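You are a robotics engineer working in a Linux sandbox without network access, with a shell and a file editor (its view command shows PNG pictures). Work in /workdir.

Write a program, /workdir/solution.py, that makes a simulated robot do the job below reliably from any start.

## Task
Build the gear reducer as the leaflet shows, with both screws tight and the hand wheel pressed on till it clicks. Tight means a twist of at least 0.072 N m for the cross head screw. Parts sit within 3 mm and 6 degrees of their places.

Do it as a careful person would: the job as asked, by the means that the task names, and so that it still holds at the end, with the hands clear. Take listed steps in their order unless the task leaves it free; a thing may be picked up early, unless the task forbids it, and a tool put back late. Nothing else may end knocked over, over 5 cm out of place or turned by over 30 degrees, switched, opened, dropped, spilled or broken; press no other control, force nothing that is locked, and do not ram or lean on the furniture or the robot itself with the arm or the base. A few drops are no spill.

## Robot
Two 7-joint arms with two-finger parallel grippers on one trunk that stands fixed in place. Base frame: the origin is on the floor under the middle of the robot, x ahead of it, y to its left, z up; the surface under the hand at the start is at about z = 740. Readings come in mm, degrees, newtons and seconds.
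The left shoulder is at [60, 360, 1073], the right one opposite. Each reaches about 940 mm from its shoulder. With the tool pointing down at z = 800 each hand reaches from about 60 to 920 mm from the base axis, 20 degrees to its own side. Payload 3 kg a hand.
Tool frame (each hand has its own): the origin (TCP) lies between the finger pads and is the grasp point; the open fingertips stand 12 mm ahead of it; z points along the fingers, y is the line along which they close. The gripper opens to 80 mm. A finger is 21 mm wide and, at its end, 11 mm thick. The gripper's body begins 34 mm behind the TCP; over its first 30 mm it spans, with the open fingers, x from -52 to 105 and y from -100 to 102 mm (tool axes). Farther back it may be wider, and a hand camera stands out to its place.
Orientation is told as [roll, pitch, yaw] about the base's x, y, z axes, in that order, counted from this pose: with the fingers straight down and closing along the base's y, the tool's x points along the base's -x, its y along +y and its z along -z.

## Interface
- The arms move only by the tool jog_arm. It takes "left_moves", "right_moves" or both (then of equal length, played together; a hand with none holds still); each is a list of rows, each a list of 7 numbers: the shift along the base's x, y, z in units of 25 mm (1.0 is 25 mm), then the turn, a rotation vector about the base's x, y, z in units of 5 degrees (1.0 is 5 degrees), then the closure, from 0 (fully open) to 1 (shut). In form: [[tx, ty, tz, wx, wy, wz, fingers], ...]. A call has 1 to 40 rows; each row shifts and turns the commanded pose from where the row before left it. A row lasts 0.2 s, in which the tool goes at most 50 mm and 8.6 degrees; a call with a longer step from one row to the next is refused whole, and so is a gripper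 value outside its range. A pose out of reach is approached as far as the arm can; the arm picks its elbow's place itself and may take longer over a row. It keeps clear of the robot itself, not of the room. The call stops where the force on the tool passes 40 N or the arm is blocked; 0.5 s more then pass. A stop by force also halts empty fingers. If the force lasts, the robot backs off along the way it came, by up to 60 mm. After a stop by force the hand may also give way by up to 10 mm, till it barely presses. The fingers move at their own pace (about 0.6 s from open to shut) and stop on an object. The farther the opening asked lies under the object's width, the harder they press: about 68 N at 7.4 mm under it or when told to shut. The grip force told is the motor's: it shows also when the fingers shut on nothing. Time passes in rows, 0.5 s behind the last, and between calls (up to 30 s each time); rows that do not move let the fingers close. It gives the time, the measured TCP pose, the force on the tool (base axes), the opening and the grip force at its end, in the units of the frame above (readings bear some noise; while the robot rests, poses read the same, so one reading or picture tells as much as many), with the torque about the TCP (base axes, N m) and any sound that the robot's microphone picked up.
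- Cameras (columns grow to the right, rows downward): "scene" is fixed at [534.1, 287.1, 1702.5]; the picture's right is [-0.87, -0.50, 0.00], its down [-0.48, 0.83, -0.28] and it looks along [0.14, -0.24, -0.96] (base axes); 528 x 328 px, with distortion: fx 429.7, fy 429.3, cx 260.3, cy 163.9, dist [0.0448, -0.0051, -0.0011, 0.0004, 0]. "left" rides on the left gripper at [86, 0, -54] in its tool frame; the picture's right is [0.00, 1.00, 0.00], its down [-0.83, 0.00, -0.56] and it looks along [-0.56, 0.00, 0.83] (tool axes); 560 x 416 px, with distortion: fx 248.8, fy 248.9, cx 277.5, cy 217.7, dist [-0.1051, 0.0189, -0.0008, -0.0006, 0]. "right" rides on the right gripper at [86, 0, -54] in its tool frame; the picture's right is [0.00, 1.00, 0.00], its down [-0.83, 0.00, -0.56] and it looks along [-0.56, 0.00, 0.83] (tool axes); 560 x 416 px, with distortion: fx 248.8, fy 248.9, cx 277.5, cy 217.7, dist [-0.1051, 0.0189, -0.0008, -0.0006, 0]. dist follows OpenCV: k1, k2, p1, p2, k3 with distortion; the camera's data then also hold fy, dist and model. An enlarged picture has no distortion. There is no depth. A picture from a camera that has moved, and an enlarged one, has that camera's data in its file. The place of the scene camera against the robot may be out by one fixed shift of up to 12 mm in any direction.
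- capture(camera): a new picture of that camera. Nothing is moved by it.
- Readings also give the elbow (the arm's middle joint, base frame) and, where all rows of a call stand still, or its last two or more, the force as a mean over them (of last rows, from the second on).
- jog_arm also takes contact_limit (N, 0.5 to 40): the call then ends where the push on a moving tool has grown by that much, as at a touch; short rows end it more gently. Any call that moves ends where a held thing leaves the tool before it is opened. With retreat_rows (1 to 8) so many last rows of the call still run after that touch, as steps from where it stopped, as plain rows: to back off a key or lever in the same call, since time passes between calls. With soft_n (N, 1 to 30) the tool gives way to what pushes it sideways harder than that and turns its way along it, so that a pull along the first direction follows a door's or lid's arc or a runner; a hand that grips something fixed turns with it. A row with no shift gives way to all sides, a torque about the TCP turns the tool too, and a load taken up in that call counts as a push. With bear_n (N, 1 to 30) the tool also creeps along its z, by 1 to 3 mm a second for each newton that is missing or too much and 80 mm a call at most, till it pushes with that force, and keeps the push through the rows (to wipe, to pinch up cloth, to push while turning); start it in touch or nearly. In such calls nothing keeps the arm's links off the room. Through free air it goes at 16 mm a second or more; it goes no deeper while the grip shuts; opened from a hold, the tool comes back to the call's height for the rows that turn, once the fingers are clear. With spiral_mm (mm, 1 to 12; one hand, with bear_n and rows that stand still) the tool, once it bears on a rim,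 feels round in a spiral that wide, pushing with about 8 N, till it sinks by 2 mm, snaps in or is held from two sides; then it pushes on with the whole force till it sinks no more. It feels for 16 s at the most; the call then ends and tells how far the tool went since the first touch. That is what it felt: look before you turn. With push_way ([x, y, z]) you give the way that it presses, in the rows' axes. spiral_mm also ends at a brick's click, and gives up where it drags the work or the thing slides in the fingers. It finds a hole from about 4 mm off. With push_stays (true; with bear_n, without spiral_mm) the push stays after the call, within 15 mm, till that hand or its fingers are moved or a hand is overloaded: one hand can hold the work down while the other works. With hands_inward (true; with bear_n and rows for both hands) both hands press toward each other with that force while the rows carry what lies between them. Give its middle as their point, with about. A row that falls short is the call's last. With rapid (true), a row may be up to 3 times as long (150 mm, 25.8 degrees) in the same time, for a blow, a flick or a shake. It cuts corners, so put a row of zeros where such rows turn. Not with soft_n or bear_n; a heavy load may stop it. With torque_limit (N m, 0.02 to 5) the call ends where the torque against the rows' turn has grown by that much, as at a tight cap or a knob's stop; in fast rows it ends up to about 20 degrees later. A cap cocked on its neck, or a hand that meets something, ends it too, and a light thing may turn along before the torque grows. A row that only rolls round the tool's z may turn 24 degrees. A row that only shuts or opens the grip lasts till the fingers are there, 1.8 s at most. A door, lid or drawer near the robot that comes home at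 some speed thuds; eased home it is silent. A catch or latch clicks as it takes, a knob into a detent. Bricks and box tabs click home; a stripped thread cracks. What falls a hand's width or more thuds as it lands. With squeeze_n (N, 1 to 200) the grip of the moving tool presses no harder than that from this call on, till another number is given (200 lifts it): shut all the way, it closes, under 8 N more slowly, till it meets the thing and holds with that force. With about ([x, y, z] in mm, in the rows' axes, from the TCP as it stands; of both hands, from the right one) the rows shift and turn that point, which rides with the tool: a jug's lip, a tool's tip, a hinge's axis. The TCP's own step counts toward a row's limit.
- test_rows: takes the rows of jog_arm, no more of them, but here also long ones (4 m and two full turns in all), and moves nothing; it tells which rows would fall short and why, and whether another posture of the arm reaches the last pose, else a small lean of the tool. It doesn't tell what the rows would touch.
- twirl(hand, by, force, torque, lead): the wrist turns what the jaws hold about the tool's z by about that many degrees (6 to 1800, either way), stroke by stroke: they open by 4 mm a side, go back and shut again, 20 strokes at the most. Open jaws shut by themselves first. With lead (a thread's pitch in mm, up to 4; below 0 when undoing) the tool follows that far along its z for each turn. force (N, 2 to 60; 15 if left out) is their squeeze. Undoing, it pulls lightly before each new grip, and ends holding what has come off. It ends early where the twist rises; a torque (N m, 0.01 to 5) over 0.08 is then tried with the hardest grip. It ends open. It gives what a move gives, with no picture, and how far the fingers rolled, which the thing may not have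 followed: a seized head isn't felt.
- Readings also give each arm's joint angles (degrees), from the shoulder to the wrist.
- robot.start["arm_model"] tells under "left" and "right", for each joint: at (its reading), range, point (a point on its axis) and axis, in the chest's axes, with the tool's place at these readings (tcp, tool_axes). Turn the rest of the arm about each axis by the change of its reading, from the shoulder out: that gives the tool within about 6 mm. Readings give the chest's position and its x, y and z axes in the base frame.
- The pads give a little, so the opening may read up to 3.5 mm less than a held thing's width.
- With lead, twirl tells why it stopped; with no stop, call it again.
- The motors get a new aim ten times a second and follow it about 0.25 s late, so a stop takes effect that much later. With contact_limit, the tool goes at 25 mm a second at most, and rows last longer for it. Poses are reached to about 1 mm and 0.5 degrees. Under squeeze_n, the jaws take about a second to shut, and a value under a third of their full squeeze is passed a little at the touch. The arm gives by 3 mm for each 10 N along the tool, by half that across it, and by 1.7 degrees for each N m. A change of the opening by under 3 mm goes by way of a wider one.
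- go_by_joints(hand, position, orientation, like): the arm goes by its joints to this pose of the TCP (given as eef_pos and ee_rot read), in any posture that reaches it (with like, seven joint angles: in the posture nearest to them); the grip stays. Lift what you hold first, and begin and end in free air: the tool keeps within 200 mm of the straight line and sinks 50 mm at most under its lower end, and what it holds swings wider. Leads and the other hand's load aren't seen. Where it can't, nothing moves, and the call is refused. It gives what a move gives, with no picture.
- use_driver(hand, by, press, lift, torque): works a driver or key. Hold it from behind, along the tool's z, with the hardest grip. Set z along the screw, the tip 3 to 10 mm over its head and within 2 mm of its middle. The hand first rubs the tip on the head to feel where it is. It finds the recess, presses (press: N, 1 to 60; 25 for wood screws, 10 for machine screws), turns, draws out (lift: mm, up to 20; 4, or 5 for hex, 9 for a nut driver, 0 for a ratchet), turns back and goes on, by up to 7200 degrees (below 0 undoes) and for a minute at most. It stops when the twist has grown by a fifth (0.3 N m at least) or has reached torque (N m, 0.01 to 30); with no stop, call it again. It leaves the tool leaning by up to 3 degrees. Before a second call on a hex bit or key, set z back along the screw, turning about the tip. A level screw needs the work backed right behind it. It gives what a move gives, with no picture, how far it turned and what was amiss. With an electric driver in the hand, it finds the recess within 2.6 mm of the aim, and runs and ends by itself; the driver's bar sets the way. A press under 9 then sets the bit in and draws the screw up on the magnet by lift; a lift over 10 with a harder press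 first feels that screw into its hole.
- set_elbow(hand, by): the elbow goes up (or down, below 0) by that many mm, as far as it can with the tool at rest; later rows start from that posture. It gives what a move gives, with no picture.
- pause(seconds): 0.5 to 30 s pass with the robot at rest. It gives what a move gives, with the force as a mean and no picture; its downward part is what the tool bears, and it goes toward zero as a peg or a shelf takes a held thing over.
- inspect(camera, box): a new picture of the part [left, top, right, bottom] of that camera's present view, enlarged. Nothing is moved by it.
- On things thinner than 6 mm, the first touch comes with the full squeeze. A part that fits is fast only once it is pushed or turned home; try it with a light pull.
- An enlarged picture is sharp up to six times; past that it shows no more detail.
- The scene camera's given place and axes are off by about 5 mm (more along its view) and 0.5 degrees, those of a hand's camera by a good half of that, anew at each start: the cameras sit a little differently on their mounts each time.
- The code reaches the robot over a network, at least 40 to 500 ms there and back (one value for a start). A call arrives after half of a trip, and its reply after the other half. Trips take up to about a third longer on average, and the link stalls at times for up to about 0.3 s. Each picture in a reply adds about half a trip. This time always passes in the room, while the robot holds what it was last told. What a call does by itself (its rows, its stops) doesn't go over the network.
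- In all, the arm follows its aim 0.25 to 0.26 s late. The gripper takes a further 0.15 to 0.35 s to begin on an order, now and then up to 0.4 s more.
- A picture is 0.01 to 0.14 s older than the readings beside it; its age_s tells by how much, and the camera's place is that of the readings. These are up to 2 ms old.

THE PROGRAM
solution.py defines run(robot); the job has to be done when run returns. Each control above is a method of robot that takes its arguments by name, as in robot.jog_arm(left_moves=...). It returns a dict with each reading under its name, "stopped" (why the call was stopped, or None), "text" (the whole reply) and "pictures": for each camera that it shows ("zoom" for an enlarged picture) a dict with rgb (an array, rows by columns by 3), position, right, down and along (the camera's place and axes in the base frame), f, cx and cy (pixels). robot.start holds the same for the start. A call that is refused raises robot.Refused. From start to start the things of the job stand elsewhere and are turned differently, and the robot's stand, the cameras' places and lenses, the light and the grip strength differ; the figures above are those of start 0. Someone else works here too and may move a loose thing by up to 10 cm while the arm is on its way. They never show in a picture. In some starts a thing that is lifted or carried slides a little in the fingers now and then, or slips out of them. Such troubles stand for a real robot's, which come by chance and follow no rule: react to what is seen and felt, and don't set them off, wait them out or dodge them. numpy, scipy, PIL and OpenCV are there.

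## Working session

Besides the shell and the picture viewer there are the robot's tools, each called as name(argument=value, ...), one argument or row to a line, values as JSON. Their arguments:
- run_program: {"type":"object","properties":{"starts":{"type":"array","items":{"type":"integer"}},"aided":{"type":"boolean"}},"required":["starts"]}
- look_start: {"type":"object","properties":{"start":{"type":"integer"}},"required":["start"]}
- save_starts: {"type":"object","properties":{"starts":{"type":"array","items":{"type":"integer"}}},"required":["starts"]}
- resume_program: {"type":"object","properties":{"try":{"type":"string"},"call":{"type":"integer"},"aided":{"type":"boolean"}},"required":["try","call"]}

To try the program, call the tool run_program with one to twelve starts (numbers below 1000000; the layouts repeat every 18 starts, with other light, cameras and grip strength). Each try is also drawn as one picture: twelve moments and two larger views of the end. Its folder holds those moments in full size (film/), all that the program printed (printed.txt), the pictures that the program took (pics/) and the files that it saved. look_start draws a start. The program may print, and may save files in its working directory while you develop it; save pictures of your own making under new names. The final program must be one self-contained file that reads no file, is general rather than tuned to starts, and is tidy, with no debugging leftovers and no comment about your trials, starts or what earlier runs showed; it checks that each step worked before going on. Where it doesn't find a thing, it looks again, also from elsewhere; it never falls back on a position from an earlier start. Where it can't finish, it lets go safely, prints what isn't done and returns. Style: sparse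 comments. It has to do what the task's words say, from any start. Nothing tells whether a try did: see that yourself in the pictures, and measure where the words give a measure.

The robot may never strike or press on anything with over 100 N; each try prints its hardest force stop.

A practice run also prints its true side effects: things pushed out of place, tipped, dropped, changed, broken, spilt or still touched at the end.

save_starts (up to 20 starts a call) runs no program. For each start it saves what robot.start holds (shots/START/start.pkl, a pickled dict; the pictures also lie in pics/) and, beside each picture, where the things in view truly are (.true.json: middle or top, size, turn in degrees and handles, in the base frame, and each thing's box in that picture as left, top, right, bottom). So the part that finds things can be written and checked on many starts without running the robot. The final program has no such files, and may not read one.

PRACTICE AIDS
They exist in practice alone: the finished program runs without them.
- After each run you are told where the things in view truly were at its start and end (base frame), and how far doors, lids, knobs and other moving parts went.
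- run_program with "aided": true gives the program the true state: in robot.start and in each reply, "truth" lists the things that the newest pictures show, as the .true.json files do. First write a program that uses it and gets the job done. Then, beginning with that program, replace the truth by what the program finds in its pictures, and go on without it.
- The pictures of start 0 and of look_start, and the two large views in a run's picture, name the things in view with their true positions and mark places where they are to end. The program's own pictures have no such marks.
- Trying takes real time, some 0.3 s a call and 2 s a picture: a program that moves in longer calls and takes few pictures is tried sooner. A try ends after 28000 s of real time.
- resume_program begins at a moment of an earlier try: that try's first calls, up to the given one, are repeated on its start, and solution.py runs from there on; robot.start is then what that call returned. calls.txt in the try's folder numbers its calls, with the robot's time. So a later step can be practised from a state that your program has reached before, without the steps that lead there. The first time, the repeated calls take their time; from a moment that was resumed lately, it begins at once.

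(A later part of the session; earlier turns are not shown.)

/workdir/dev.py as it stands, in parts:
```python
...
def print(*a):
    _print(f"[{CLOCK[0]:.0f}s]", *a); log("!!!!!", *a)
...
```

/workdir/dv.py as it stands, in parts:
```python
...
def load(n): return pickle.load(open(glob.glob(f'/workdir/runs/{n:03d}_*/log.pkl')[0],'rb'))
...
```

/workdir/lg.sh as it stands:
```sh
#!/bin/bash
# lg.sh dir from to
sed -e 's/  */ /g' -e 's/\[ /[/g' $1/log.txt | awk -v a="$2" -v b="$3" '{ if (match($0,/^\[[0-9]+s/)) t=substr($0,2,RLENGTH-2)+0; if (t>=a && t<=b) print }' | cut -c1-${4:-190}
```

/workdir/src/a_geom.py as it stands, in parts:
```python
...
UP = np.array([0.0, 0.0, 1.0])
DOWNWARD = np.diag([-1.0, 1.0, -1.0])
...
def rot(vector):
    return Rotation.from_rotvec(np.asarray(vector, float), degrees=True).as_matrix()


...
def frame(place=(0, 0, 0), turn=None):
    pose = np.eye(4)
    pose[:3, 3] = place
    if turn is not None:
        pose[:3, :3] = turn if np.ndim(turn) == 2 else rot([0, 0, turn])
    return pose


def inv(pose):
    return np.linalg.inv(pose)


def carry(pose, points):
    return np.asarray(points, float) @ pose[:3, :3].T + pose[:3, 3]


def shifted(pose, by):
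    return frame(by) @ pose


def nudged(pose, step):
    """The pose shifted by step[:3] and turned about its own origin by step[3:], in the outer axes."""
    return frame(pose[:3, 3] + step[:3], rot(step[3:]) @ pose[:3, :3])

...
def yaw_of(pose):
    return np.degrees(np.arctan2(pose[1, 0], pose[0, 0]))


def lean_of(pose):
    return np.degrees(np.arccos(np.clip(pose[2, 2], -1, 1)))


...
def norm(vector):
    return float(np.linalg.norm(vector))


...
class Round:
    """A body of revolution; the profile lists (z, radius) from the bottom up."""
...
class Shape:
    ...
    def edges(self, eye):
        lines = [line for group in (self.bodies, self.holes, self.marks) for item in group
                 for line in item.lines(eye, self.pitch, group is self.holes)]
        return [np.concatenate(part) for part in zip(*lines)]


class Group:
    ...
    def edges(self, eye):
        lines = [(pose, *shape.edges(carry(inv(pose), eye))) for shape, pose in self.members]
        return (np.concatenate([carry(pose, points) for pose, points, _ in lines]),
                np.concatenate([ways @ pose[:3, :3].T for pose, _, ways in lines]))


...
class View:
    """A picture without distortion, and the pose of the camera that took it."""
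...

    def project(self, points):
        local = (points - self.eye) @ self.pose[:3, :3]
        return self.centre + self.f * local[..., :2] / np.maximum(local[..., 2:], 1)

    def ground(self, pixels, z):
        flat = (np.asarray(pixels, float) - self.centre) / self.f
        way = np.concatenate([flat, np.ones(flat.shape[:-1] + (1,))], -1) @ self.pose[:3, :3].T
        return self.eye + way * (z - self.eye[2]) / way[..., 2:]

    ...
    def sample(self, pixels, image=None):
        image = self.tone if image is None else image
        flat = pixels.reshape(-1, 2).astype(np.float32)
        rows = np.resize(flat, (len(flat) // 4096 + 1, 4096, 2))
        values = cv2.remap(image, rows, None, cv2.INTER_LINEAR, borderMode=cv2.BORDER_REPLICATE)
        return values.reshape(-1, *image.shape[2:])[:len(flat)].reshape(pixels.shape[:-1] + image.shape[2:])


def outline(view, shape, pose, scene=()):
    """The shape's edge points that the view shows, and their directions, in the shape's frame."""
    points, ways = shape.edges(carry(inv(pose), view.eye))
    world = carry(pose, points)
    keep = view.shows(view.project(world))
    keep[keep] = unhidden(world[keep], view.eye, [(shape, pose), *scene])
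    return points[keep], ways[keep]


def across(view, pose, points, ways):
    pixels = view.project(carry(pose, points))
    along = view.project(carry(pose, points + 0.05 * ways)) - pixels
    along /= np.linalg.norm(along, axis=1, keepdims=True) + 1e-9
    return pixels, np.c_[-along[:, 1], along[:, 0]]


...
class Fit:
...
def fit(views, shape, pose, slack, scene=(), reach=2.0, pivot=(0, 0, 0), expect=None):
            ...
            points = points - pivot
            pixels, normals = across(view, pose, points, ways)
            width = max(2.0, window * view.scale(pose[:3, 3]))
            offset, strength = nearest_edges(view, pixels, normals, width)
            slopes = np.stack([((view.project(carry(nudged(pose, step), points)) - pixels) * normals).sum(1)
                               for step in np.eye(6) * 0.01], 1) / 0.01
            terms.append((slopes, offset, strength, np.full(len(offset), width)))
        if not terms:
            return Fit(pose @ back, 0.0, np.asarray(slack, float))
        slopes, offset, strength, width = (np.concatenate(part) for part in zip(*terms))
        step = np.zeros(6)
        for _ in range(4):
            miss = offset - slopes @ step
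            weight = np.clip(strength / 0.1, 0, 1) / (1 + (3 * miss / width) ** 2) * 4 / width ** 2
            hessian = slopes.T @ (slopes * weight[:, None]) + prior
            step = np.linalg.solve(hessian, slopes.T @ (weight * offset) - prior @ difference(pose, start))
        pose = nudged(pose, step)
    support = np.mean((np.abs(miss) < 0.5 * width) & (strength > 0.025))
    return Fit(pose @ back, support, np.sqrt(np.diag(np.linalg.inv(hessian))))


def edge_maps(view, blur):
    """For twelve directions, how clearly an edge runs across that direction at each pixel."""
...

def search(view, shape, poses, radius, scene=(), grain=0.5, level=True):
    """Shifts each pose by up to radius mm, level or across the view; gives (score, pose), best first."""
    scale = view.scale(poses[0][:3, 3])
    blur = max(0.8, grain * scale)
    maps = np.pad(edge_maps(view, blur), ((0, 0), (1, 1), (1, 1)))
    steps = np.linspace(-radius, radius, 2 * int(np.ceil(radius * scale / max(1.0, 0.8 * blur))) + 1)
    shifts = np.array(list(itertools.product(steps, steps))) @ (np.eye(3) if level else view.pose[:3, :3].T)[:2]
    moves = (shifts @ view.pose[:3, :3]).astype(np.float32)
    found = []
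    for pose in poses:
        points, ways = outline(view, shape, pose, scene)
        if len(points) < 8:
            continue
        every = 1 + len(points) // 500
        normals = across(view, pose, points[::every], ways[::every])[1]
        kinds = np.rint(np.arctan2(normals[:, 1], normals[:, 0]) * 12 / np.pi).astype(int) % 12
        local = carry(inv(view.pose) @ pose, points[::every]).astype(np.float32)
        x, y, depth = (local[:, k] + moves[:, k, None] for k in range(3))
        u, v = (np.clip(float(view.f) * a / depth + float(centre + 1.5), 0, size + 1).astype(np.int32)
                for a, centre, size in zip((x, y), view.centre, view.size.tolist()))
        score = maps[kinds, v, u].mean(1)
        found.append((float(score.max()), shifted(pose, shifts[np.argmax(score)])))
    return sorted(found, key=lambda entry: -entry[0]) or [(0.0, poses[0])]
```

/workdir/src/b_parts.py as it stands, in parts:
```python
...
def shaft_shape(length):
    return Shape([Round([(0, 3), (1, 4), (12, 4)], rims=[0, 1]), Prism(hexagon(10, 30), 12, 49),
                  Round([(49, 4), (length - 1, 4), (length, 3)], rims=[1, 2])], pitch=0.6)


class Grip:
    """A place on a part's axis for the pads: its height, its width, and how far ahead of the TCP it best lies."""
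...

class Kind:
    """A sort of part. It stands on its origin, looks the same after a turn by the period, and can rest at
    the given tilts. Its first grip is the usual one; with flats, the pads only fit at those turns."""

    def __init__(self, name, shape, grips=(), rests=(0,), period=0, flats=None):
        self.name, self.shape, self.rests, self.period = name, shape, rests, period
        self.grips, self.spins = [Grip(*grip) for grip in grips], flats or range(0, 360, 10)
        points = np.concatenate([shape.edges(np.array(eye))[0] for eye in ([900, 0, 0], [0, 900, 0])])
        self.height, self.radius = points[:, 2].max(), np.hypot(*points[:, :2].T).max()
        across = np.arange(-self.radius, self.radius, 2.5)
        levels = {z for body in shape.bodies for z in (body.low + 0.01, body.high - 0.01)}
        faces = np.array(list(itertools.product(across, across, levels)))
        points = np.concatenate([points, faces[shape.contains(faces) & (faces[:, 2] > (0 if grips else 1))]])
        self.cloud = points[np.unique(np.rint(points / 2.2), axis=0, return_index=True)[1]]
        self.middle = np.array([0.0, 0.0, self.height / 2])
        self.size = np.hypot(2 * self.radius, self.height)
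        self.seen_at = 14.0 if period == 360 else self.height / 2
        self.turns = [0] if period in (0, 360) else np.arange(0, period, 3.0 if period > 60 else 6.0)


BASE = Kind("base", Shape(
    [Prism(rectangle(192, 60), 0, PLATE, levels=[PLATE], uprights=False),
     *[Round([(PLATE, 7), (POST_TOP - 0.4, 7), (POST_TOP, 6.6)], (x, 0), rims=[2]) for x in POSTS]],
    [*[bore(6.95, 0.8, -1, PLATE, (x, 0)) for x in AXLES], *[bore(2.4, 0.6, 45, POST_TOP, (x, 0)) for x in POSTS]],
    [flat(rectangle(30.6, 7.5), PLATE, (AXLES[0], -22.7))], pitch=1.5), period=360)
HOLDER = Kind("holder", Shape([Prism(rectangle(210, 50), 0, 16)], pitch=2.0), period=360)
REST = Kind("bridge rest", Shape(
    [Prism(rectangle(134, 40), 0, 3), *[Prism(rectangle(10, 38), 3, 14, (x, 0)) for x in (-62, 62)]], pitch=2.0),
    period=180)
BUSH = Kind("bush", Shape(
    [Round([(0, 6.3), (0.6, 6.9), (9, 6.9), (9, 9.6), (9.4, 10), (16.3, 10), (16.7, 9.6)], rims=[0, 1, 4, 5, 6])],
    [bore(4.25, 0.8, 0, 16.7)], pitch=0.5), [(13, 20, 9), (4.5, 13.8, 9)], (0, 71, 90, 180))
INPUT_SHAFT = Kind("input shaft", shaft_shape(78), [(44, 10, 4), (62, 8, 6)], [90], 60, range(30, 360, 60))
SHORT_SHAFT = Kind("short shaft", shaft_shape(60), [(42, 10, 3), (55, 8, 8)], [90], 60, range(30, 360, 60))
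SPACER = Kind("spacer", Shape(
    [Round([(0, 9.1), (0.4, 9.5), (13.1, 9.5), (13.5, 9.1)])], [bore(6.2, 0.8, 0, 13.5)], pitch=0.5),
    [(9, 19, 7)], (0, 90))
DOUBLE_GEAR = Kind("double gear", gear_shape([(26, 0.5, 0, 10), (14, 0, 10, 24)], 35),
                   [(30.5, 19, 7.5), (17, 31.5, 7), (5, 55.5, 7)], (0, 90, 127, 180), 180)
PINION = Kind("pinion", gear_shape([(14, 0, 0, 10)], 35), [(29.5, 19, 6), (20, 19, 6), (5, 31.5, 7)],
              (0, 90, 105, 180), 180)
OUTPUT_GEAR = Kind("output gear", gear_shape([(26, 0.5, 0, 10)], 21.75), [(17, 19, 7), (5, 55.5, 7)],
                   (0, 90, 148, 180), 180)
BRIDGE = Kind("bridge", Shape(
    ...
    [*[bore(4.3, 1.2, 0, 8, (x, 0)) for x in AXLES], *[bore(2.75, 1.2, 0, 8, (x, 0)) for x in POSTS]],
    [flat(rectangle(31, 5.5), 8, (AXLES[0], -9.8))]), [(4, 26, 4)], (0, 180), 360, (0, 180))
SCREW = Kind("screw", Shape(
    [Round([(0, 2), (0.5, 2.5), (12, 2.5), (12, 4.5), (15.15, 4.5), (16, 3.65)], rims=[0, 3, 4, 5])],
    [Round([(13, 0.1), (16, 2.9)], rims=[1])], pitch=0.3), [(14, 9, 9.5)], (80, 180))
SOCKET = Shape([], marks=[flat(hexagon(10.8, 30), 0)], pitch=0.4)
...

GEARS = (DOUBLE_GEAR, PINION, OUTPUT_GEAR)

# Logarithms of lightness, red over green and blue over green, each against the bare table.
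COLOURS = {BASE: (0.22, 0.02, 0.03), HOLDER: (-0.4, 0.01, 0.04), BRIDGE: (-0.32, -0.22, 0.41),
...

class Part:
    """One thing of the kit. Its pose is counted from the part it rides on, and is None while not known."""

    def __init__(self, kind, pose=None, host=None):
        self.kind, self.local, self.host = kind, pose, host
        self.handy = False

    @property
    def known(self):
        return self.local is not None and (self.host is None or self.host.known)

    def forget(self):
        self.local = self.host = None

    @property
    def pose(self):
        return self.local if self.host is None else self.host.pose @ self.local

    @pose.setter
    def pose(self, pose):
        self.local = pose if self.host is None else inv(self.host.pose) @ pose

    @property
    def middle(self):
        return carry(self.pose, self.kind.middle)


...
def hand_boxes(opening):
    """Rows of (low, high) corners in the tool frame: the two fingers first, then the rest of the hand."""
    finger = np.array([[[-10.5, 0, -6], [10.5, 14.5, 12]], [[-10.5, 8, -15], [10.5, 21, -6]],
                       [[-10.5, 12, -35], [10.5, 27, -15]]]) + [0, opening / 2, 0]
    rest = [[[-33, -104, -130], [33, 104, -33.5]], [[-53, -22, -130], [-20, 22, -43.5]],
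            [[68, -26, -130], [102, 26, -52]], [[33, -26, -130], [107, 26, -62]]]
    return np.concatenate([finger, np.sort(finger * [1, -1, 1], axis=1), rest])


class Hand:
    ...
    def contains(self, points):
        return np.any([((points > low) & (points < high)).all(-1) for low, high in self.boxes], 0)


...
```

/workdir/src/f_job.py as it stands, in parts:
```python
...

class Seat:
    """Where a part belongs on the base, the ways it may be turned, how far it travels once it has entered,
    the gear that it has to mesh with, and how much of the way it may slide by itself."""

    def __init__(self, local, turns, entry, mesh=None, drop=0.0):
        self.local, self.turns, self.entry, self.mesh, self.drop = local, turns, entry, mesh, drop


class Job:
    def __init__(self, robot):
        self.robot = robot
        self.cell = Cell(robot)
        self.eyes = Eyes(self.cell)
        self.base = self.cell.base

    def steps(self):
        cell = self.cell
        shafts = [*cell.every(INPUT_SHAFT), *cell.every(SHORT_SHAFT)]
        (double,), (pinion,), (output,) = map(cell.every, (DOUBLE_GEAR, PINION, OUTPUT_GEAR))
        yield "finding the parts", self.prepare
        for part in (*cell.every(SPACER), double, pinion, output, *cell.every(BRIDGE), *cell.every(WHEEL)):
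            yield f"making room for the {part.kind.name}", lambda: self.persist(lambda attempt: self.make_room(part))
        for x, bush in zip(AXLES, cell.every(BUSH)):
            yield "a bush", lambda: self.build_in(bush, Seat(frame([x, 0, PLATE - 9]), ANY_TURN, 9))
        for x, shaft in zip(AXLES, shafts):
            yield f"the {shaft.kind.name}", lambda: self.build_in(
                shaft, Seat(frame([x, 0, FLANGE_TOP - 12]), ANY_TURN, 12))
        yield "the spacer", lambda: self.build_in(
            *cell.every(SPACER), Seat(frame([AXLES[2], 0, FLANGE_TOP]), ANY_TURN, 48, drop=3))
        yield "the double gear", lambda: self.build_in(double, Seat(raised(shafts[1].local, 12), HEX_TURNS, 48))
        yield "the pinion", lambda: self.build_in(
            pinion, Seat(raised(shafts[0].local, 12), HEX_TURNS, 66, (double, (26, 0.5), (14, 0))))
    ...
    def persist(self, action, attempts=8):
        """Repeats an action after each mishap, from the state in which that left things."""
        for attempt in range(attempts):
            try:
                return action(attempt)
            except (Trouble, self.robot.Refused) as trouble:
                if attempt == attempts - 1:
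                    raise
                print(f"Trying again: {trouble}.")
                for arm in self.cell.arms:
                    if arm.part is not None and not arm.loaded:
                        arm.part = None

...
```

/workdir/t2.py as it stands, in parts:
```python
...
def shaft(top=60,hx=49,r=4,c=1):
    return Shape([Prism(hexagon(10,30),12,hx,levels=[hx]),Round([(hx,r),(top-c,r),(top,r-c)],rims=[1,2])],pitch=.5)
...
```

```bash
cd /workdir && grep -n -i "screw" src_bak1/*.py | cut -c1-200 | head -20; for d in runs/02[5-8]_*; do [ -f $d/log.txt ] && ./lg.sh $d 0 3000 120 | grep -A12 "===== a screw" | grep -E "in hand|bear|pick|truth cross" | tr '\n' ';' | sed -e 's/\[[0-9]*s #[0-9]*\]//g' -e 's/n[0-9][0-9][0-9]//g' -e 's/truth cross head screw//g' | cut -c1-700 | sed "s|^|$d |" | grep screw; done
```

```text
src_bak1/b_parts.py:78:SCREW = Kind("screw", Shape(
src_bak1/b_parts.py:91:           INPUT_SHAFT: (-0.85, 0.02, 0.02), SHORT_SHAFT: (-0.1, 0.02, 0.035), SCREW: (-0.1, 0.02, 0.035)}
src_bak1/d_cell.py:20:        stored = (INPUT_SHAFT, SHORT_SHAFT, SHORT_SHAFT, SCREW, SCREW)
src_bak1/d_cell.py:22:                      *[Part(kind, frame([x, 0, 9 if kind is SCREW else 4]), self.holder)
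src_bak1/f_job.py:7:SCREW_TORQUE = 0.13
src_bak1/f_job.py:46:        for x, screw in zip(POSTS, cell.every(SCREW)):
src_bak1/f_job.py:47:            yield "a screw", lambda: self.build_in(screw, Seat(frame([x, 0, POST_TOP - 1]), ANY_TURN, 9, drop=4))
src_bak1/f_job.py:48:        for screw in cell.every(SCREW):
src_bak1/f_job.py:49:            yield "tightening a screw", lambda: self.persist(lambda attempt: self.tighten(screw))
src_bak1/f_job.py:252:    def tighten(self, screw):
src_bak1/f_job.py:253:        """Turns a screw in with the fingers till it takes the torque."""
src_bak1/f_job.py:257:        x = screw.local[0, 3]
src_bak1/f_job.py:258:        screw.local = frame([x, 0, POST_TOP - 4])
src_bak1/f_job.py:260:        arm = max(cell.arms, key=lambda arm: min(arm.spare_reach(frame(screw.middle, DOWNWARD)), 60) + arm.pose[0, 3] / 100)
src_bak1/f_job.py:268:        self.eyes.sight(arm, tips[:3, 3] - 12 * UP, [screw])
src_bak1/f_job.py:276:            arm.roll(STROKE, 4 if tight else 12, torque_limit=SCREW_TORQUE)
src_bak1/f_job.py:288:        lift = self.eyes.lift_of(arm, screw, 5)
src_bak1/f_job.py:289:        show_truth(self.cell, "reducer base", "cross head screw", last=screw)
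src_bak1/f_job.py:291:            raise Trouble("the screw is not tight")
runs/026_start0  pick screw left 5.88 (np.float64(1.0521609043317897), array([-0.01, 0.03, 0. ])) 65.24 [0. 0. 21.5];  in hand screw 0.33 0.88 [2.27 0.09 0.57 2.97 -0.4 0.01]; bear 5 [0.4 1.1 -4.17 -0.22 -0.14 -0.01] [1. -1.7 3.9];  [632.0, 127.0, 806.0] foot/top [798.0, 814.0] yaw -107.0 tilt 0; pick screw left 13.06 (np.float64(-118.93622756823632), array([0.08, -0.02, 0. ])) 62.75 [0. 0. 21.5];  in hand screw 0.36 0.90 [-0.17 0.1 -0.19 2.37 -0.74 0.03]; bear 5 [0.96 0.26 -2.5 0.16 0.07 0.08] [-0.2 -1.3 4.7];  [695.0, -20.0, 806.0] foot/top [798.0, 814.0] yaw -110.0 tilt 0;
runs/026_start16  pick screw left 7.83 (np.float64(21.780912840733563), array([-0.03, 0.18, 0. ])) 11.98 [0. 0. 21.5];  in hand screw 0.36 0.93 [-0.52 0.05 0.87 0.12 -0.28 -0. ]; bear 5 [-0.5 -0.26 -4.8 0.12 -0.16 -0.17] [0.9 -1. 2.7]; bear 5 [-0.5 -0.26 -4.8 0.12 -0.16 -0.17] [-0.1 0.4 5.4];  [695.0, 122.0, 806.0] foot/top [798.0, 814.0] yaw -121.0 tilt 0; pick screw left 14.69 (np.float64(-28.22442183776434), array([-3.71, -7. , 0. ])) 17.09 [-0.8 -0.67 21.43];  in hand screw 0.43 0.87 [0.72 0.05 -0.47 0.18 -0.02 -0.03]; bear 5 [0.21 -0.79 -3.93 0.19 -0.36 -0.05] [0.7 -0.3 3.3];  [722.0, -34.0, 806.0] foot/top [798.0, 814.0] yaw -98.0 tilt 0;
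runs/026_start2  pick screw left 6.22 (np.float64(1.0720817011975532), array([-0.01, 0.22, 0. ])) 57.75 [0. 0. 21.5];  in hand screw 0.38 0.91 [-0.07 0.06 -0.12 -0.25 -0.76 0. ]; bear 5 [0.74 -0.2 -5.1 0.15 -0.33 -0.01] [1.1 -0.5 3.8];  [623.0, 127.0, 806.0] foot/top [798.0, 814.0] yaw -109.0 tilt 0; pick screw left 15.01 (np.float64(-108.90841514034533), array([0.21, 0.14, -0. ])) 47.78 [0. 0. 21.5];  in hand screw 0.47 0.93 [-1.21 0.06 -1. 0.44 -0.5 0.01]; bear 5 [-0.96 -0.19 -3.52 -0.11 0. -0.28] [0.8 -0.2 4.8];  [691.0, -15.0, 807.0] foot/top [799.0, 815.0] yaw -107.0 tilt 0;
runs/026_start5  pick screw left 6.59 (np.float64(-3.812373353559683), array([-0.01, 0.14, 0. ])) 18.70 [0. 0. 21.5];  in hand screw 0.38 0.89 [1.11 0.03 0.34 -0.78 -0.48 -0.01]; bear 5 [-0.69 2.35 2.11 0.24 -0.16 0.04] [0.3 0.1 3.5];  [621.0, 146.0, 810.0] foot/top [801.0, 818.0] yaw -114.0 tilt 68;
runs/026_start6  pick screw left 8.61 (np.float64(-22.930487133519804), array([-0.02, 0.15, 0. ])) 8.38 [0. 0. 21.5];  in hand screw 0.34 0.94 [0.36 0.08 -0.03 0.42 -0.57 0.01]; bear 5 [-0.59 -0.08 -5.21 -0.21 -0.03 0.14] [1.3 -0.7 3. ]; bear 5 [-0.59 -0.08 -5.31 0.07 -0.18 0.04] [0.6 0.9 5.3];  [651.0, 97.0, 806.0] foot/top [798.0, 814.0] yaw -135.0 tilt 0; pick screw left 12.52 (np.float64(-82.95283065249909), array([0.12, 0.04, -0. ])) 20.14 [0. 0. 21.5];  in hand screw 0.28 0.91 [0.68 0.09 0.2 6.77 -0.53 0.05];
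runs/026_start9  pick screw left 6.20 (np.float64(2.8731057941708924), array([0.04, 0.16, -0. ])) 46.26 [0. 0. 21.5];  in hand screw 0.42 0.91 [0.92 0.05 -0.48 -0.47 -0.79 0.01]; bear 5 [0.07 0.61 -5.34 0.19 -0.38 -0.26] [0.3 0.5 4. ];  [686.0, 111.0, 806.0] foot/top [798.0, 814.0] yaw -85.0 tilt 0; pick screw left 11.93 (np.float64(-57.10846354253778), array([0.04, 0.09, -0. ])) 34.56 [0. 0. 21.5];  in hand screw 0.33 0.93 [1.01 0.06 0.48 0.61 -0.54 0.01]; bear 5 [-1.16 0.88 -2.93 -0.04 0.01 0.27] [0.8 -0.6 2.5]; bear 5 [-1.16 0.88 -2.93 0.06 0.02 0.27] [-1.3 1.8 4.9];  [584.0, -14.0, 806.0] foot/top [798.0, 814.0] yaw -110.0 tilt 0;
```

```bash
cd /workdir && grep -H "not where it was" runs/02[5-9]*/printed.txt | sed -e 's/printed.txt//' -e 's/Trying again: //' | cut -c1-100 | awk -F/ '!s[$2]++' ; for d in runs/029_start{11,13,2,8,9,4,15}; do echo "$d: $(grep -c . $d/printed.txt) $(grep -v built $d/printed.txt | cut -c1-70 | tr '\n' ';')"; done
```

```text
runs/025_start9/:[341s] the double gear is not where it was.
runs/026_start16/:[395s] the pinion is not where it was.
runs/026_start2/:[1101s] the base is not where it was.
runs/026_start4/:[217s] the bush is not where it was.
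runs/026_start5/:[111s] the bush is not where it was.
runs/026_start6/:[257s] the spacer is not where it was.
runs/026_start7/:[60s] the bush is not where it was.
runs/028_start0/:[535s] the base is not where it was.
runs/028_start6/:[389s] the base is not where it was.
runs/029_start1/:[127s] the bridge is not where it was.
runs/029_start14/:[193s] the bush is not where it was.
runs/029_start2/:[678s] the bridge is not where it was.
runs/029_start4/:[433s] the double gear is not where it was.
runs/029_start7/:[152s] the bridge is not where it was.
runs/029_start11: 1 
runs/029_start13: 7 [1270s] Trying again: 32 is not a number from 1 to 30.;[1272s] Trying again: the right hand did not get where it was sent.;[1300s] Trying again: 32 is not a number from 1 to 30.;[1306s] Trying again: the right hand met something.;[1311s] Trying again: the right hand met something.;[1316s] Trying again: the right hand met something.;
runs/029_start2: 2 [678s] Trying again: the bridge is not where it was.;
runs/029_start8: 2 [646s] Trying again: the bridge did not go home.;
runs/029_start9: 1 
runs/029_start4: 8 [433s] Trying again: the double gear is not where it was.;[652s] SLIP output gear [692.5, -19.2, 855.7];[652s] Trying again: the output gear slipped out of the fingers.;[1248s] Trying again: 32 is not a number from 1 to 30.;[1252s] Trying again: the right hand met something.;[1256s] Trying again: the right hand met something.;[1260s] Trying again: the right hand met something.;
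runs/029_start15: 6 [153s] SLIP bush [729.0, 168.2, 843.8];[153s] Trying again: the bush slipped out of the fingers.;[1196s] Trying again: the screw is not tight.;[1290s] Trying again: 32 is not a number from 1 to 30.;[1296s] Trying again: the right hand met something.;
```

```bash
cd /workdir && cat > t23.py <<'E'
import pickle,glob,numpy as np
np.set_printoptions(precision=1,suppress=True,linewidth=220)
for s in (2,3,4,8,9,11,13,15,14):
    N=pickle.load(open(f'runs/029_start{s}/notes.pkl','rb'))
    out=[];prev=''
    for n in N:
        w=n['txt'].split()
        if w[0]=='base':
            P=n['poses'][0]; cam=n['pose']
            # z at the looked-at spot
            way=cam[:3,:3]@np.r_[(np.array([280,208])-n['centre'])/n['f'],1]
            spot=cam[:3,3]+way*(780-cam[2,3])/way[2]
            loc=np.linalg.inv(P)@np.r_[spot,1]; loc[2]=0
            z=(P@loc)[2]-740
            if prev.startswith('in hand'): out.append(f"{prev.split()[2][:4]}{z:+.1f}")
            else: out.append(f"({z:+.1f})")
        prev=n['txt']
    print(s,' '.join(out))
E
python3 t23.py; grep -n "spread" src/*.py | cut -c1-120
```

```text
2 bush-0.4 (+1.1) bush+0.5 (+2.4) bush+0.5 (+1.3) inpu+0.6 (+1.4) shor+2.0 (+2.3) shor+1.8 (+2.6) spac+0.0 (+1.1) doub+0.9 (+2.5) pini-0.1 (+2.0) outp+1.8 (+1.0) brid+2.1 (+2.5) scre+0.8 (+1.4) scre-0.0 (+1.0) (+0.6) (-0.6) (-0.7) (+0.2) (-0.7) (+0.3) hand-1.1 (+0.9)
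3 bush+1.8 (+1.0) bush+1.2 (+1.3) bush+0.0 (+2.3) inpu+1.7 (+2.5) shor+2.0 (+2.9) shor+1.2 (+2.3) spac+2.5 (+2.7) doub+0.0 (+1.6) pini+1.6 (+1.5) outp-0.4 (+1.4) brid+0.5 brid-0.7 (+1.9) scre+1.7 (+1.8) scre-0.5 (+1.6)
4 bush+0.2 (+0.7) bush+0.8 (+2.5) bush+0.0 (+1.3) inpu+0.5 (+1.3) shor+1.0 (+1.9) shor+0.1 (+1.1) spac+0.3 (+1.7) doub+2.4 (+1.5) pini-0.6 (+1.7) outp+1.8 (+1.4) brid+0.1 (+2.0) scre+2.6 (+1.7) scre+0.5 (+2.0) (-0.7) (-0.4) (+0.3) (-1.5) (-2.7) (+0.0) hand-0.4 hand-0.1 (+2.2)
8 bush+0.5 (+1.4) bush+1.7 (+2.2) bush+0.1 (+1.1) inpu+0.6 (+0.6) shor+0.7 (+3.0) shor+0.7 (+2.0) spac+0.7 (+2.0) doub+1.6 (+1.7) pini-0.5 (+0.3) outp+1.8 (+3.0) brid-0.3 brid+1.2 (+1.4) scre-1.9 (+0.4) scre-1.3 (+0.4) (-0.9) (-0.4) (+1.6) (-0.1) (-0.7) (-1.1) hand+0.1 (-0.5)
9 bush+1.2 (+2.8) bush+2.0 (+3.0) bush+1.6 (+1.8) inpu+1.6 (+2.2) shor+1.8 (+2.1) shor+2.3 (+2.5) spac-0.4 (+1.5) doub+3.3 (+4.3) pini-0.3 (+1.9) outp+1.9 (+1.4) brid+3.0 (+3.1) scre+2.1 (+2.7) scre+1.9 (+1.9) (+1.3) (+1.0) (+1.1) (+2.1) (+0.2) (+1.3) hand-0.4 (+0.2)
11 bush-0.1 (+1.9) bush+2.0 (+2.8) bush+0.8 (+0.3) inpu+0.3 (+1.5) shor+1.1 (+2.1) shor+1.3 (+2.5) spac+0.3 (+3.0) doub+1.6 (+2.3) pini+1.3 (+0.9) outp+0.7 (+1.5) brid+1.7 (+1.4) scre+0.2 (+1.1) scre-0.5 (+0.7) (+0.7) (-0.4) (-0.7) (+0.4) (-0.3) (-1.8) hand-0.5 (-0.8)
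13 bush-0.8 (+2.2) bush+0.6 (+1.6) bush+0.6 (+2.0) inpu-0.7 (+1.1) shor+0.1 (+2.5) shor+1.0 (+1.6) spac-0.2 (+2.1) doub+1.1 (+0.8) pini+2.0 (+2.3) outp+0.1 (+1.6) brid-0.2 (-0.3) scre+0.2 (+1.1) scre+0.5 (+0.9) (-0.3) (-1.2) (-1.0) (+0.1) (-1.1) (-0.9) hand-3.6 hand-2.4 hand-1.3 (+0.4)
15 bush+0.2 (+1.4) bush+1.3 (+1.5) bush+0.6 (+1.5) inpu+0.3 (+2.1) shor+1.5 (+3.6) shor+1.8 (+1.3) spac+0.7 (+1.9) doub+2.0 (+3.1) pini+0.1 (+2.2) outp+0.6 (+1.2) brid+2.3 (+1.3) scre-0.0 (+1.2) scre+1.6 (+1.6) (-0.0) (-0.0) (-0.0) (-0.8) (-2.6) (-1.7) (-2.1) (-0.2) hand-1.0 hand+1.0 (+1.1)
14 bush+1.1 (+1.3) bush+2.1 (+2.4) bush+0.0 (+2.0) inpu+0.6 inpu+1.0 (+0.6) shor+0.8 (+0.9) shor+0.1 (+1.6) spac+0.1 (+1.8) doub+2.4 (+2.2) pini+0.3 (+2.1) outp-0.1 (+2.9) brid+0.2
src/a_geom.py:281:    def __init__(self, pose, support, spread):
src/a_geom.py:282:        self.pose, self.support, self.spread = pose, support, spread
src/e_find.py:43:        spread = 0.025 + 0.3 * norm(tint)
src/e_find.py:44:        return (np.abs(self.colour - COLOURS[kind]) < [0.14 + 0.15 * abs(light) + spread, spread, sprea
```

```bash
cd /workdir && grep -h -o -i "heard[^|]*" runs/02[6-9]*/log.txt | sort | uniq -c | sort -rn | head; ./lg.sh runs/029_start13 1240 1272 150 | tail -14; ./lg.sh runs/029_start11 0 3000 150 | tail -14; grep -h "<jog_arm" runs/029*/log.txt | sed -e 's/#[0-9]*//' -e 's/[0-9.]\+/N/g' | cut -c1-170 | sort | uniq -c | sort -rn | head -12
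```

```text
     14 heard: snap
      4 heard: thud 
      4 heard: pop
      1 heard: snap 
[1242s #357] n093 in hand hand wheel 0.46 0.81 [-0.55 0.02 0.89 -0.26 0.65 0.04]
[1242s #358] n094 base 0.43 0.74 [-2.26 -0.94 -0.81 -0.81 0.97 -0. ]
[1257s #360] bear 5 [-0.12 0.33 4.14 0.24 -0.1 0.08] [0.2 -0.4 5.5]
[1260s #361] bear 6 [-0.82 -0.07 3.84 -0.04 -0.14 -0.15] [-1. -0.6 5. ]
 <jog_arm #362> heard: snap
[1263s #362] bear 10 [-0.82 -0.57 1.54 0.1 -0.12 -0.14] [-1. -0.6 10.1]
[1267s #364] press 14 [-0.7 1.2 13.9]
[1270s #365] press 22 [-0.8 0.6 21.8]
!!!!! Trying again: 32 is not a number from 1 to 30.
!!!!! Trying again: the right hand did not get where it was sent.
 <jog_arm #367> heard: pop
[1048s #344] ===== the hand wheel
[1064s #347] n087 locate hand wheel 0.65 0.89 [1.07 -0.68 -0.06 0.07 0.1 -0.09]
[1066s #348] pick hand wheel right 2.85 30.06 [0.07 0.1 0. ] 20.58 [0. 0. 5.] 10.00
[1071s #351] gripped 28.50 [0.1 -0.5 0.2]
[1077s #354] n088 in hand hand wheel 0.50 0.91 [-0.2 -0. 0.53 0.22 -0.24 -0.01]
[1077s #355] n089 base 0.43 0.65 [-1.52 1.66 1.2 0.41 1.24 0.75]
[1091s #357] bear 5 [0.51 -2.15 -0.38 0.3 -0.01 0.06] [0.1 0.1 4.8]
 <jog_arm #358> heard: snap
[1093s #358] press 14 snapsnap [-2.1 -1. 14.1]
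[1099s #362] n090 base 0.47 0.63 [-0.95 -0.97 -0.51 0. 0.84 -0.01]
[1099s #362] n091 lift hand wheel 0.61 0.87 0.00 [-0.33 -0.06 0.81 0.5 -0.79 3.7 ]
 truth reducer base [661.0, 30.0, 769.0] foot/top [740.0, 799.0] yaw -90.0 tilt 0
 truth hand wheel [661.0, 77.0, 823.0] foot/top [814.0, 832.0] yaw -54.0 tilt 0
!!!!! The reducer is built.
     33    <jog_arm > stopped in row N (left hand): the torque grew by the amount asked; the commanded pose is now the measured one
     11    <jog_arm > heard: snap
     10    <jog_arm > stopped in row N (left hand): the force on the tool changed by as much as was asked; the commanded pose now lies on the row's line, as far along as the tool
      9    <jog_arm > right hand out of reach, approached as far as the arm can: row N (row N: the arm is stretched; short by N mm and N degrees)
      4    <jog_arm > heard: pop
      3    <jog_arm > the left tool went since the first touch: [-N, N, -N] | stopped in row N (left hand): it sank and bears again, or is held from two sides; the commanded pose
      2    <jog_arm > stopped in row N (right hand): the torque grew by the amount asked; the commanded pose is now the measured one
      1    <jog_arm > the left tool went since the first touch: [N, N, -N] | stopped in row N (left hand): it sank and bears again, or is held from two sides; the commanded pose 
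      1    <jog_arm > the left tool went since the first touch: [N, N, -N]
      1    <jog_arm > stopped in row N (left hand): the held thing left the tool; the commanded pose is now the measured one
      1    <jog_arm > heard: thud | stopped in row N (right hand): the held thing left the tool; the commanded pose is now the measured one
      1    <jog_arm > heard: thud | stopped in row N (left hand): the held thing left the tool; the commanded pose is now the measured one
```

```bash
cd /workdir && rm -rf src_bak2 && cp -r src src_bak2 && python3 - <<'E'
import re
def sub(path, old, new, count=1):
    s=open(path).read()
    assert s.count(old)>=1, (path, old[:60])
    open(path,'w').write(s.replace(old,new,count))
g='src/a_geom.py'
sub(g,'''def lean_of(pose):''','''def turn_between(a, b):
    axis = np.cross(a, b)
    return rot(axis * np.degrees(np.arctan2(norm(axis), a @ b)) / max(norm(axis), 1e-9))


def lean_of(pose):''')
sub(g,'''def shifted(pose, by):
    return frame(by) @ pose
''','''def shifted(pose, by):
    return frame(by) @ pose


def raised(pose, height):
    return shifted(pose, height * UP)
''')
sub(g,'''        return values.reshape(-1, *image.shape[2:])[:len(flat)].reshape(pixels.shape[:-1] + image.shape[2:])
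''','''        return values.reshape(-1, *image.shape[2:])[:len(flat)].reshape(pixels.shape[:-1] + image.shape[2:])

    def from_above(self, point, size, scale):
        """What the camera would show round the point if it looked straight down, in so many pixels a mm."""
        pose, count = frame(self.eye, DOWNWARD), int(size * scale)
        x, y, depth = carry(inv(pose), point) * scale
        flat = View({"rgb": np.zeros((count, count, 3)), "f": depth, "cx": count / 2 - x, "cy": count / 2 - y}, pose)
        smooth = cv2.GaussianBlur(self.tone, (0, 0), 0.4 * self.scale(point) / scale)
        flat.tone = self.sample(self.project(flat.ground(flat.pixels, point[2])), smooth)
        return flat
''')
sub(g,'''    def project(self, points):''','''    @property
    def pixels(self):
        return np.stack(np.meshgrid(*map(np.arange, self.size)), -1)

    def project(self, points):''')
sub(g,'''    def __init__(self, pose, support, spread):
        self.pose, self.support, self.spread = pose, support, spread
''','''    """A measured pose, the share of its edge points that the pictures bear out, and how many there are."""

    def __init__(self, pose, support, count):
        self.pose, self.support, self.count = pose, support, count
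''')
sub(g,'return Fit(pose @ back, 0.0, np.asarray(slack, float))','return Fit(pose @ back, 0.0, 0)')
sub(g,'return Fit(pose @ back, support, np.sqrt(np.diag(np.linalg.inv(hessian))))','return Fit(pose @ back, support, len(miss))')
sub(g,'''        normals = across(view, pose, points[::every], ways[::every])[1]
        kinds = np.rint(np.arctan2(normals[:, 1], normals[:, 0]) * 12 / np.pi).astype(int) % 12
''','''        layers = map_numbers(across(view, pose, points[::every], ways[::every])[1])
''')
sub(g,'score = maps[kinds, v, u].mean(1)','score = maps[layers, v, u].mean(1)')
sub(g,'''def search(view,''','''def map_numbers(normals):
    return np.rint(np.arctan2(normals[:, 1], normals[:, 0]) * 12 / np.pi).astype(int) % 12


def search(view,''')
s=open(g).read().rstrip('\n')+'''


def sweep(view, kind, point, radius, explained):
    """Slides a part's sketch over the point's level, turned every way; edges at the explained points don't
    count. Gives (evidence, pose) for the best place of each turn."""
    scale = 1.3 / kind.grain
    flat = view.from_above(point, 2 * radius + 1.3 * kind.size, scale)
    free = np.full(flat.size, 100, np.uint8)
    for pixel in np.rint(flat.project(explained)).astype(int).tolist():
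        cv2.circle(free, pixel, round(max(1.0, scale)), 0, -1)
    steps = int(radius * scale)
    maps = (np.array(edge_maps(flat, 0.8)) * free).astype(np.int16)
    windows = np.lib.stride_tricks.sliding_window_view(maps, (2 * steps + 1,) * 2, axis=(1, 2))
    facing, centred = frame(point, turn_between(UP, flat.eye - point)), frame(-kind.middle)
    found = []
    for attitude in kind.attitudes:
        points, ways = outline(flat, kind.sketch, facing @ attitude @ centred)
        for turn in np.linspace(0, 360, int(2 * kind.size / kind.grain), endpoint=False):
            pose = facing @ frame(turn=turn) @ attitude
            pixels, normals = across(flat, pose @ centred, points, ways)
            u, v = np.clip(np.rint(pixels).astype(int) - steps, 0, windows.shape[1] - 1).T
            cells = np.unique(np.ravel_multi_index((map_numbers(normals), v, u), windows.shape[:3]))
            evidence = windows[np.unravel_index(cells, windows.shape[:3])].sum(0, dtype=np.int32)
            best = np.unravel_index(np.argmax(evidence), evidence.shape)
            place = flat.ground(flat.project(point) + best[::-1] - steps, point[2])
            seen_from_there = turn_between(point - flat.eye, place - flat.eye) @ pose[:3, :3]
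            found.append((evidence[best] / 100 / np.sqrt(len(cells)), frame(place, seen_from_there) @ centred))
    return found
'''
open(g,'w').write(s)

b='src/b_parts.py'
s=open(b).read()
i=s.index('class Kind:'); j=s.index('BASE = Kind(')
s=s[:i]+'''class Kind:
    """A sort of part. It stands on its origin, looks the same after a turn by the period, and can rest at
    the given tilts. Its first grip is the usual one; spins tells at which turns the pads fit, and how badly."""

    def __init__(self, name, shape, grips=(), rests=(0,), period=0, spins=None):
        self.name, self.shape, self.rests, self.period = name, shape, np.array(rests), period
        self.grips, self.spins = [Grip(*grip) for grip in grips], spins or dict.fromkeys(range(0, 360, 10), 0)
        points = np.concatenate([shape.edges(np.array(eye))[0] for eye in ([900, 0, 0], [0, 900, 0])])
        self.height, self.radius = points[:, 2].max(), np.hypot(*points[:, :2].T).max()
        steps = np.arange(-self.radius, self.radius, 2.5)
        levels = {z for body in shape.bodies for z in (body.low + 0.01, body.high - 0.01)}
        faces = np.array(list(itertools.product(steps, steps, levels)))
        points = np.concatenate([points, faces[shape.contains(faces) & (faces[:, 2] > (0 if grips else 1))]])
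        self.cloud = points[np.unique(np.rint(points / 2.2), axis=0, return_index=True)[1]]
        self.middle = np.array([0.0, 0.0, self.height / 2])
        self.size = np.hypot(2 * self.radius, self.height)
        self.seen_at = 14.0 if period == 360 else self.height / 2
        self.turns = [0] if period in (0, 360) else np.arange(0, period, 3.0 if period > 60 else 6.0)
        self.grain = np.clip(min(self.size / 22, self.radius / 4), 0.7, 2.5)
        if period == 360:
            self.sketch = Shape(shape.bodies, shape.holes, shape.marks, self.grain)
            self.attitudes = [frame(turn=rot([0, pitch, 0]) @ rot([roll, 0, 0]))
                              for pitch in (-30, -15, 0, 15, 30) for roll in (0, 30, -30, 90, -90, 180)]
        else:
            self.sketch = Shape([*map(rounded, shape.bodies)], [*map(rounded, shape.holes)], pitch=0.7 * self.grain)
            self.attitudes = [frame(turn=rot([0, tilt, 0])) for tilt in range(0, 181, 15)]


def rounded(body):
    if isinstance(body, Round):
        return body
    radius = np.percentile(body.reach, 70)
    return Round([(body.low, radius), (body.high, radius)])


'''+s[j:]
s=s.replace('''INPUT_SHAFT = Kind("input shaft", shaft_shape(78), [(44, 10, 4), (62, 8, 6)], [90], 60, range(30, 360, 60))
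SHORT_SHAFT = Kind("short shaft", shaft_shape(60), [(42, 10, 3), (55, 8, 8)], [90], 60, range(30, 360, 60))
''','''FLATS = {spin: 0 if spin % 60 else 8 for spin in range(0, 360, 30)}
INPUT_SHAFT = Kind("input shaft", shaft_shape(78), [(44, 10, 4), (62, 8, 6)], [90], 60, FLATS)
SHORT_SHAFT = Kind("short shaft", shaft_shape(60), [(42, 10, 3)], [90], 60, FLATS)
''')
s=s.replace('[(4, 26, 4)], (0, 180), 360, (0, 180))','[(4, 26, 4)], (0, 180), 360, {0: 0, 180: 0})')
s=s.replace('[(14, 9, 9.5)], (80, 180))','[(14, 9, 7.5)], (80, 180))')
s=s.replace('[(13, 20, 9), (4.5, 13.8, 9)], (0, 71, 90, 180))','[(13, 20, 9), (4.5, 13.8, 9)], (0, 80, 180))')
s=s.replace('(0, 90, 127, 180), 180)','(0, 110, 180), 180)').replace('(0, 90, 105, 180), 180)','(0, 100, 180), 180)').replace('(0, 90, 148, 180), 180)','(0, 90, 150), 180)')
s=s.replace('''GEARS = (DOUBLE_GEAR, PINION, OUTPUT_GEAR)
''','''GEARS = (DOUBLE_GEAR, PINION, OUTPUT_GEAR)
SHAFTS = (INPUT_SHAFT, SHORT_SHAFT)
''')
i=s.index('class Part:'); j=s.index('    @property\n    def pose(self):')
s=s[:i]+'''class Seat:
    """Where a part belongs on the base, how far it travels once it has entered, the ways it may be turned,
    the shaft that keys it, the gear that it has to mesh with, and how much of the way it may slide by itself."""

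    def __init__(self, x, z, entry, turns=range(0, 360, 10), shaft=None, mesh=None, drop=0.0):
        self.place, self.entry, self.turns = np.array([x, 0, z]), entry, turns
        self.shaft, self.mesh, self.drop = shaft, mesh, drop

    @property
    def local(self):
        return frame(self.place, yaw_of(self.shaft.local) if self.shaft and self.shaft.known else 0)


class Part:
    """One thing of the kit. Its pose is counted from the part it rides on, and is None while not known."""

    def __init__(self, kind, pose=None, host=None, seat=None):
        self.kind, self.local, self.host, self.seat = kind, pose, host, seat
        self.last_seen, self.handy, self.failed_grasps = None, False, []

    @property
    def known(self):
        return self.local is not None and (self.host is None or self.host.known)

    def forget(self):
        if self.known:
            self.last_seen = self.pose
        self.local = self.host = None
        self.handy = False

'''+s[j:]
s=s.replace('''    finger = np.array([[[-10.5, 0, -6], [10.5, 14.5, 12]], [[-10.5, 8, -15], [10.5, 21, -6]],''','''    finger = np.array([[[-9, 0, -6], [9, 14, 12]], [[-10.5, 8, -15], [10.5, 21, -6]],''')
s=s.replace('''    rest = [[[-33, -104, -130], [33, 104, -33.5]], [[-53, -22, -130], [-20, 22, -43.5]],
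            [[68, -26, -130], [102, 26, -52]], [[33, -26, -130], [107, 26, -62]]]''','''    rest = [[[-33, -104, -55], [33, 104, -33.5]], [[-42, -104, -130], [42, 104, -55]],
            [[-53, -22, -130], [-20, 22, -43.5]], [[68, -26, -130], [102, 26, -52]],
            [[42, -65, -130], [75, 65, -62]], [[33, -30, -130], [107, 30, -62]]]''')
open(b,'w').write(s)
E
```

```text
(no output)
```

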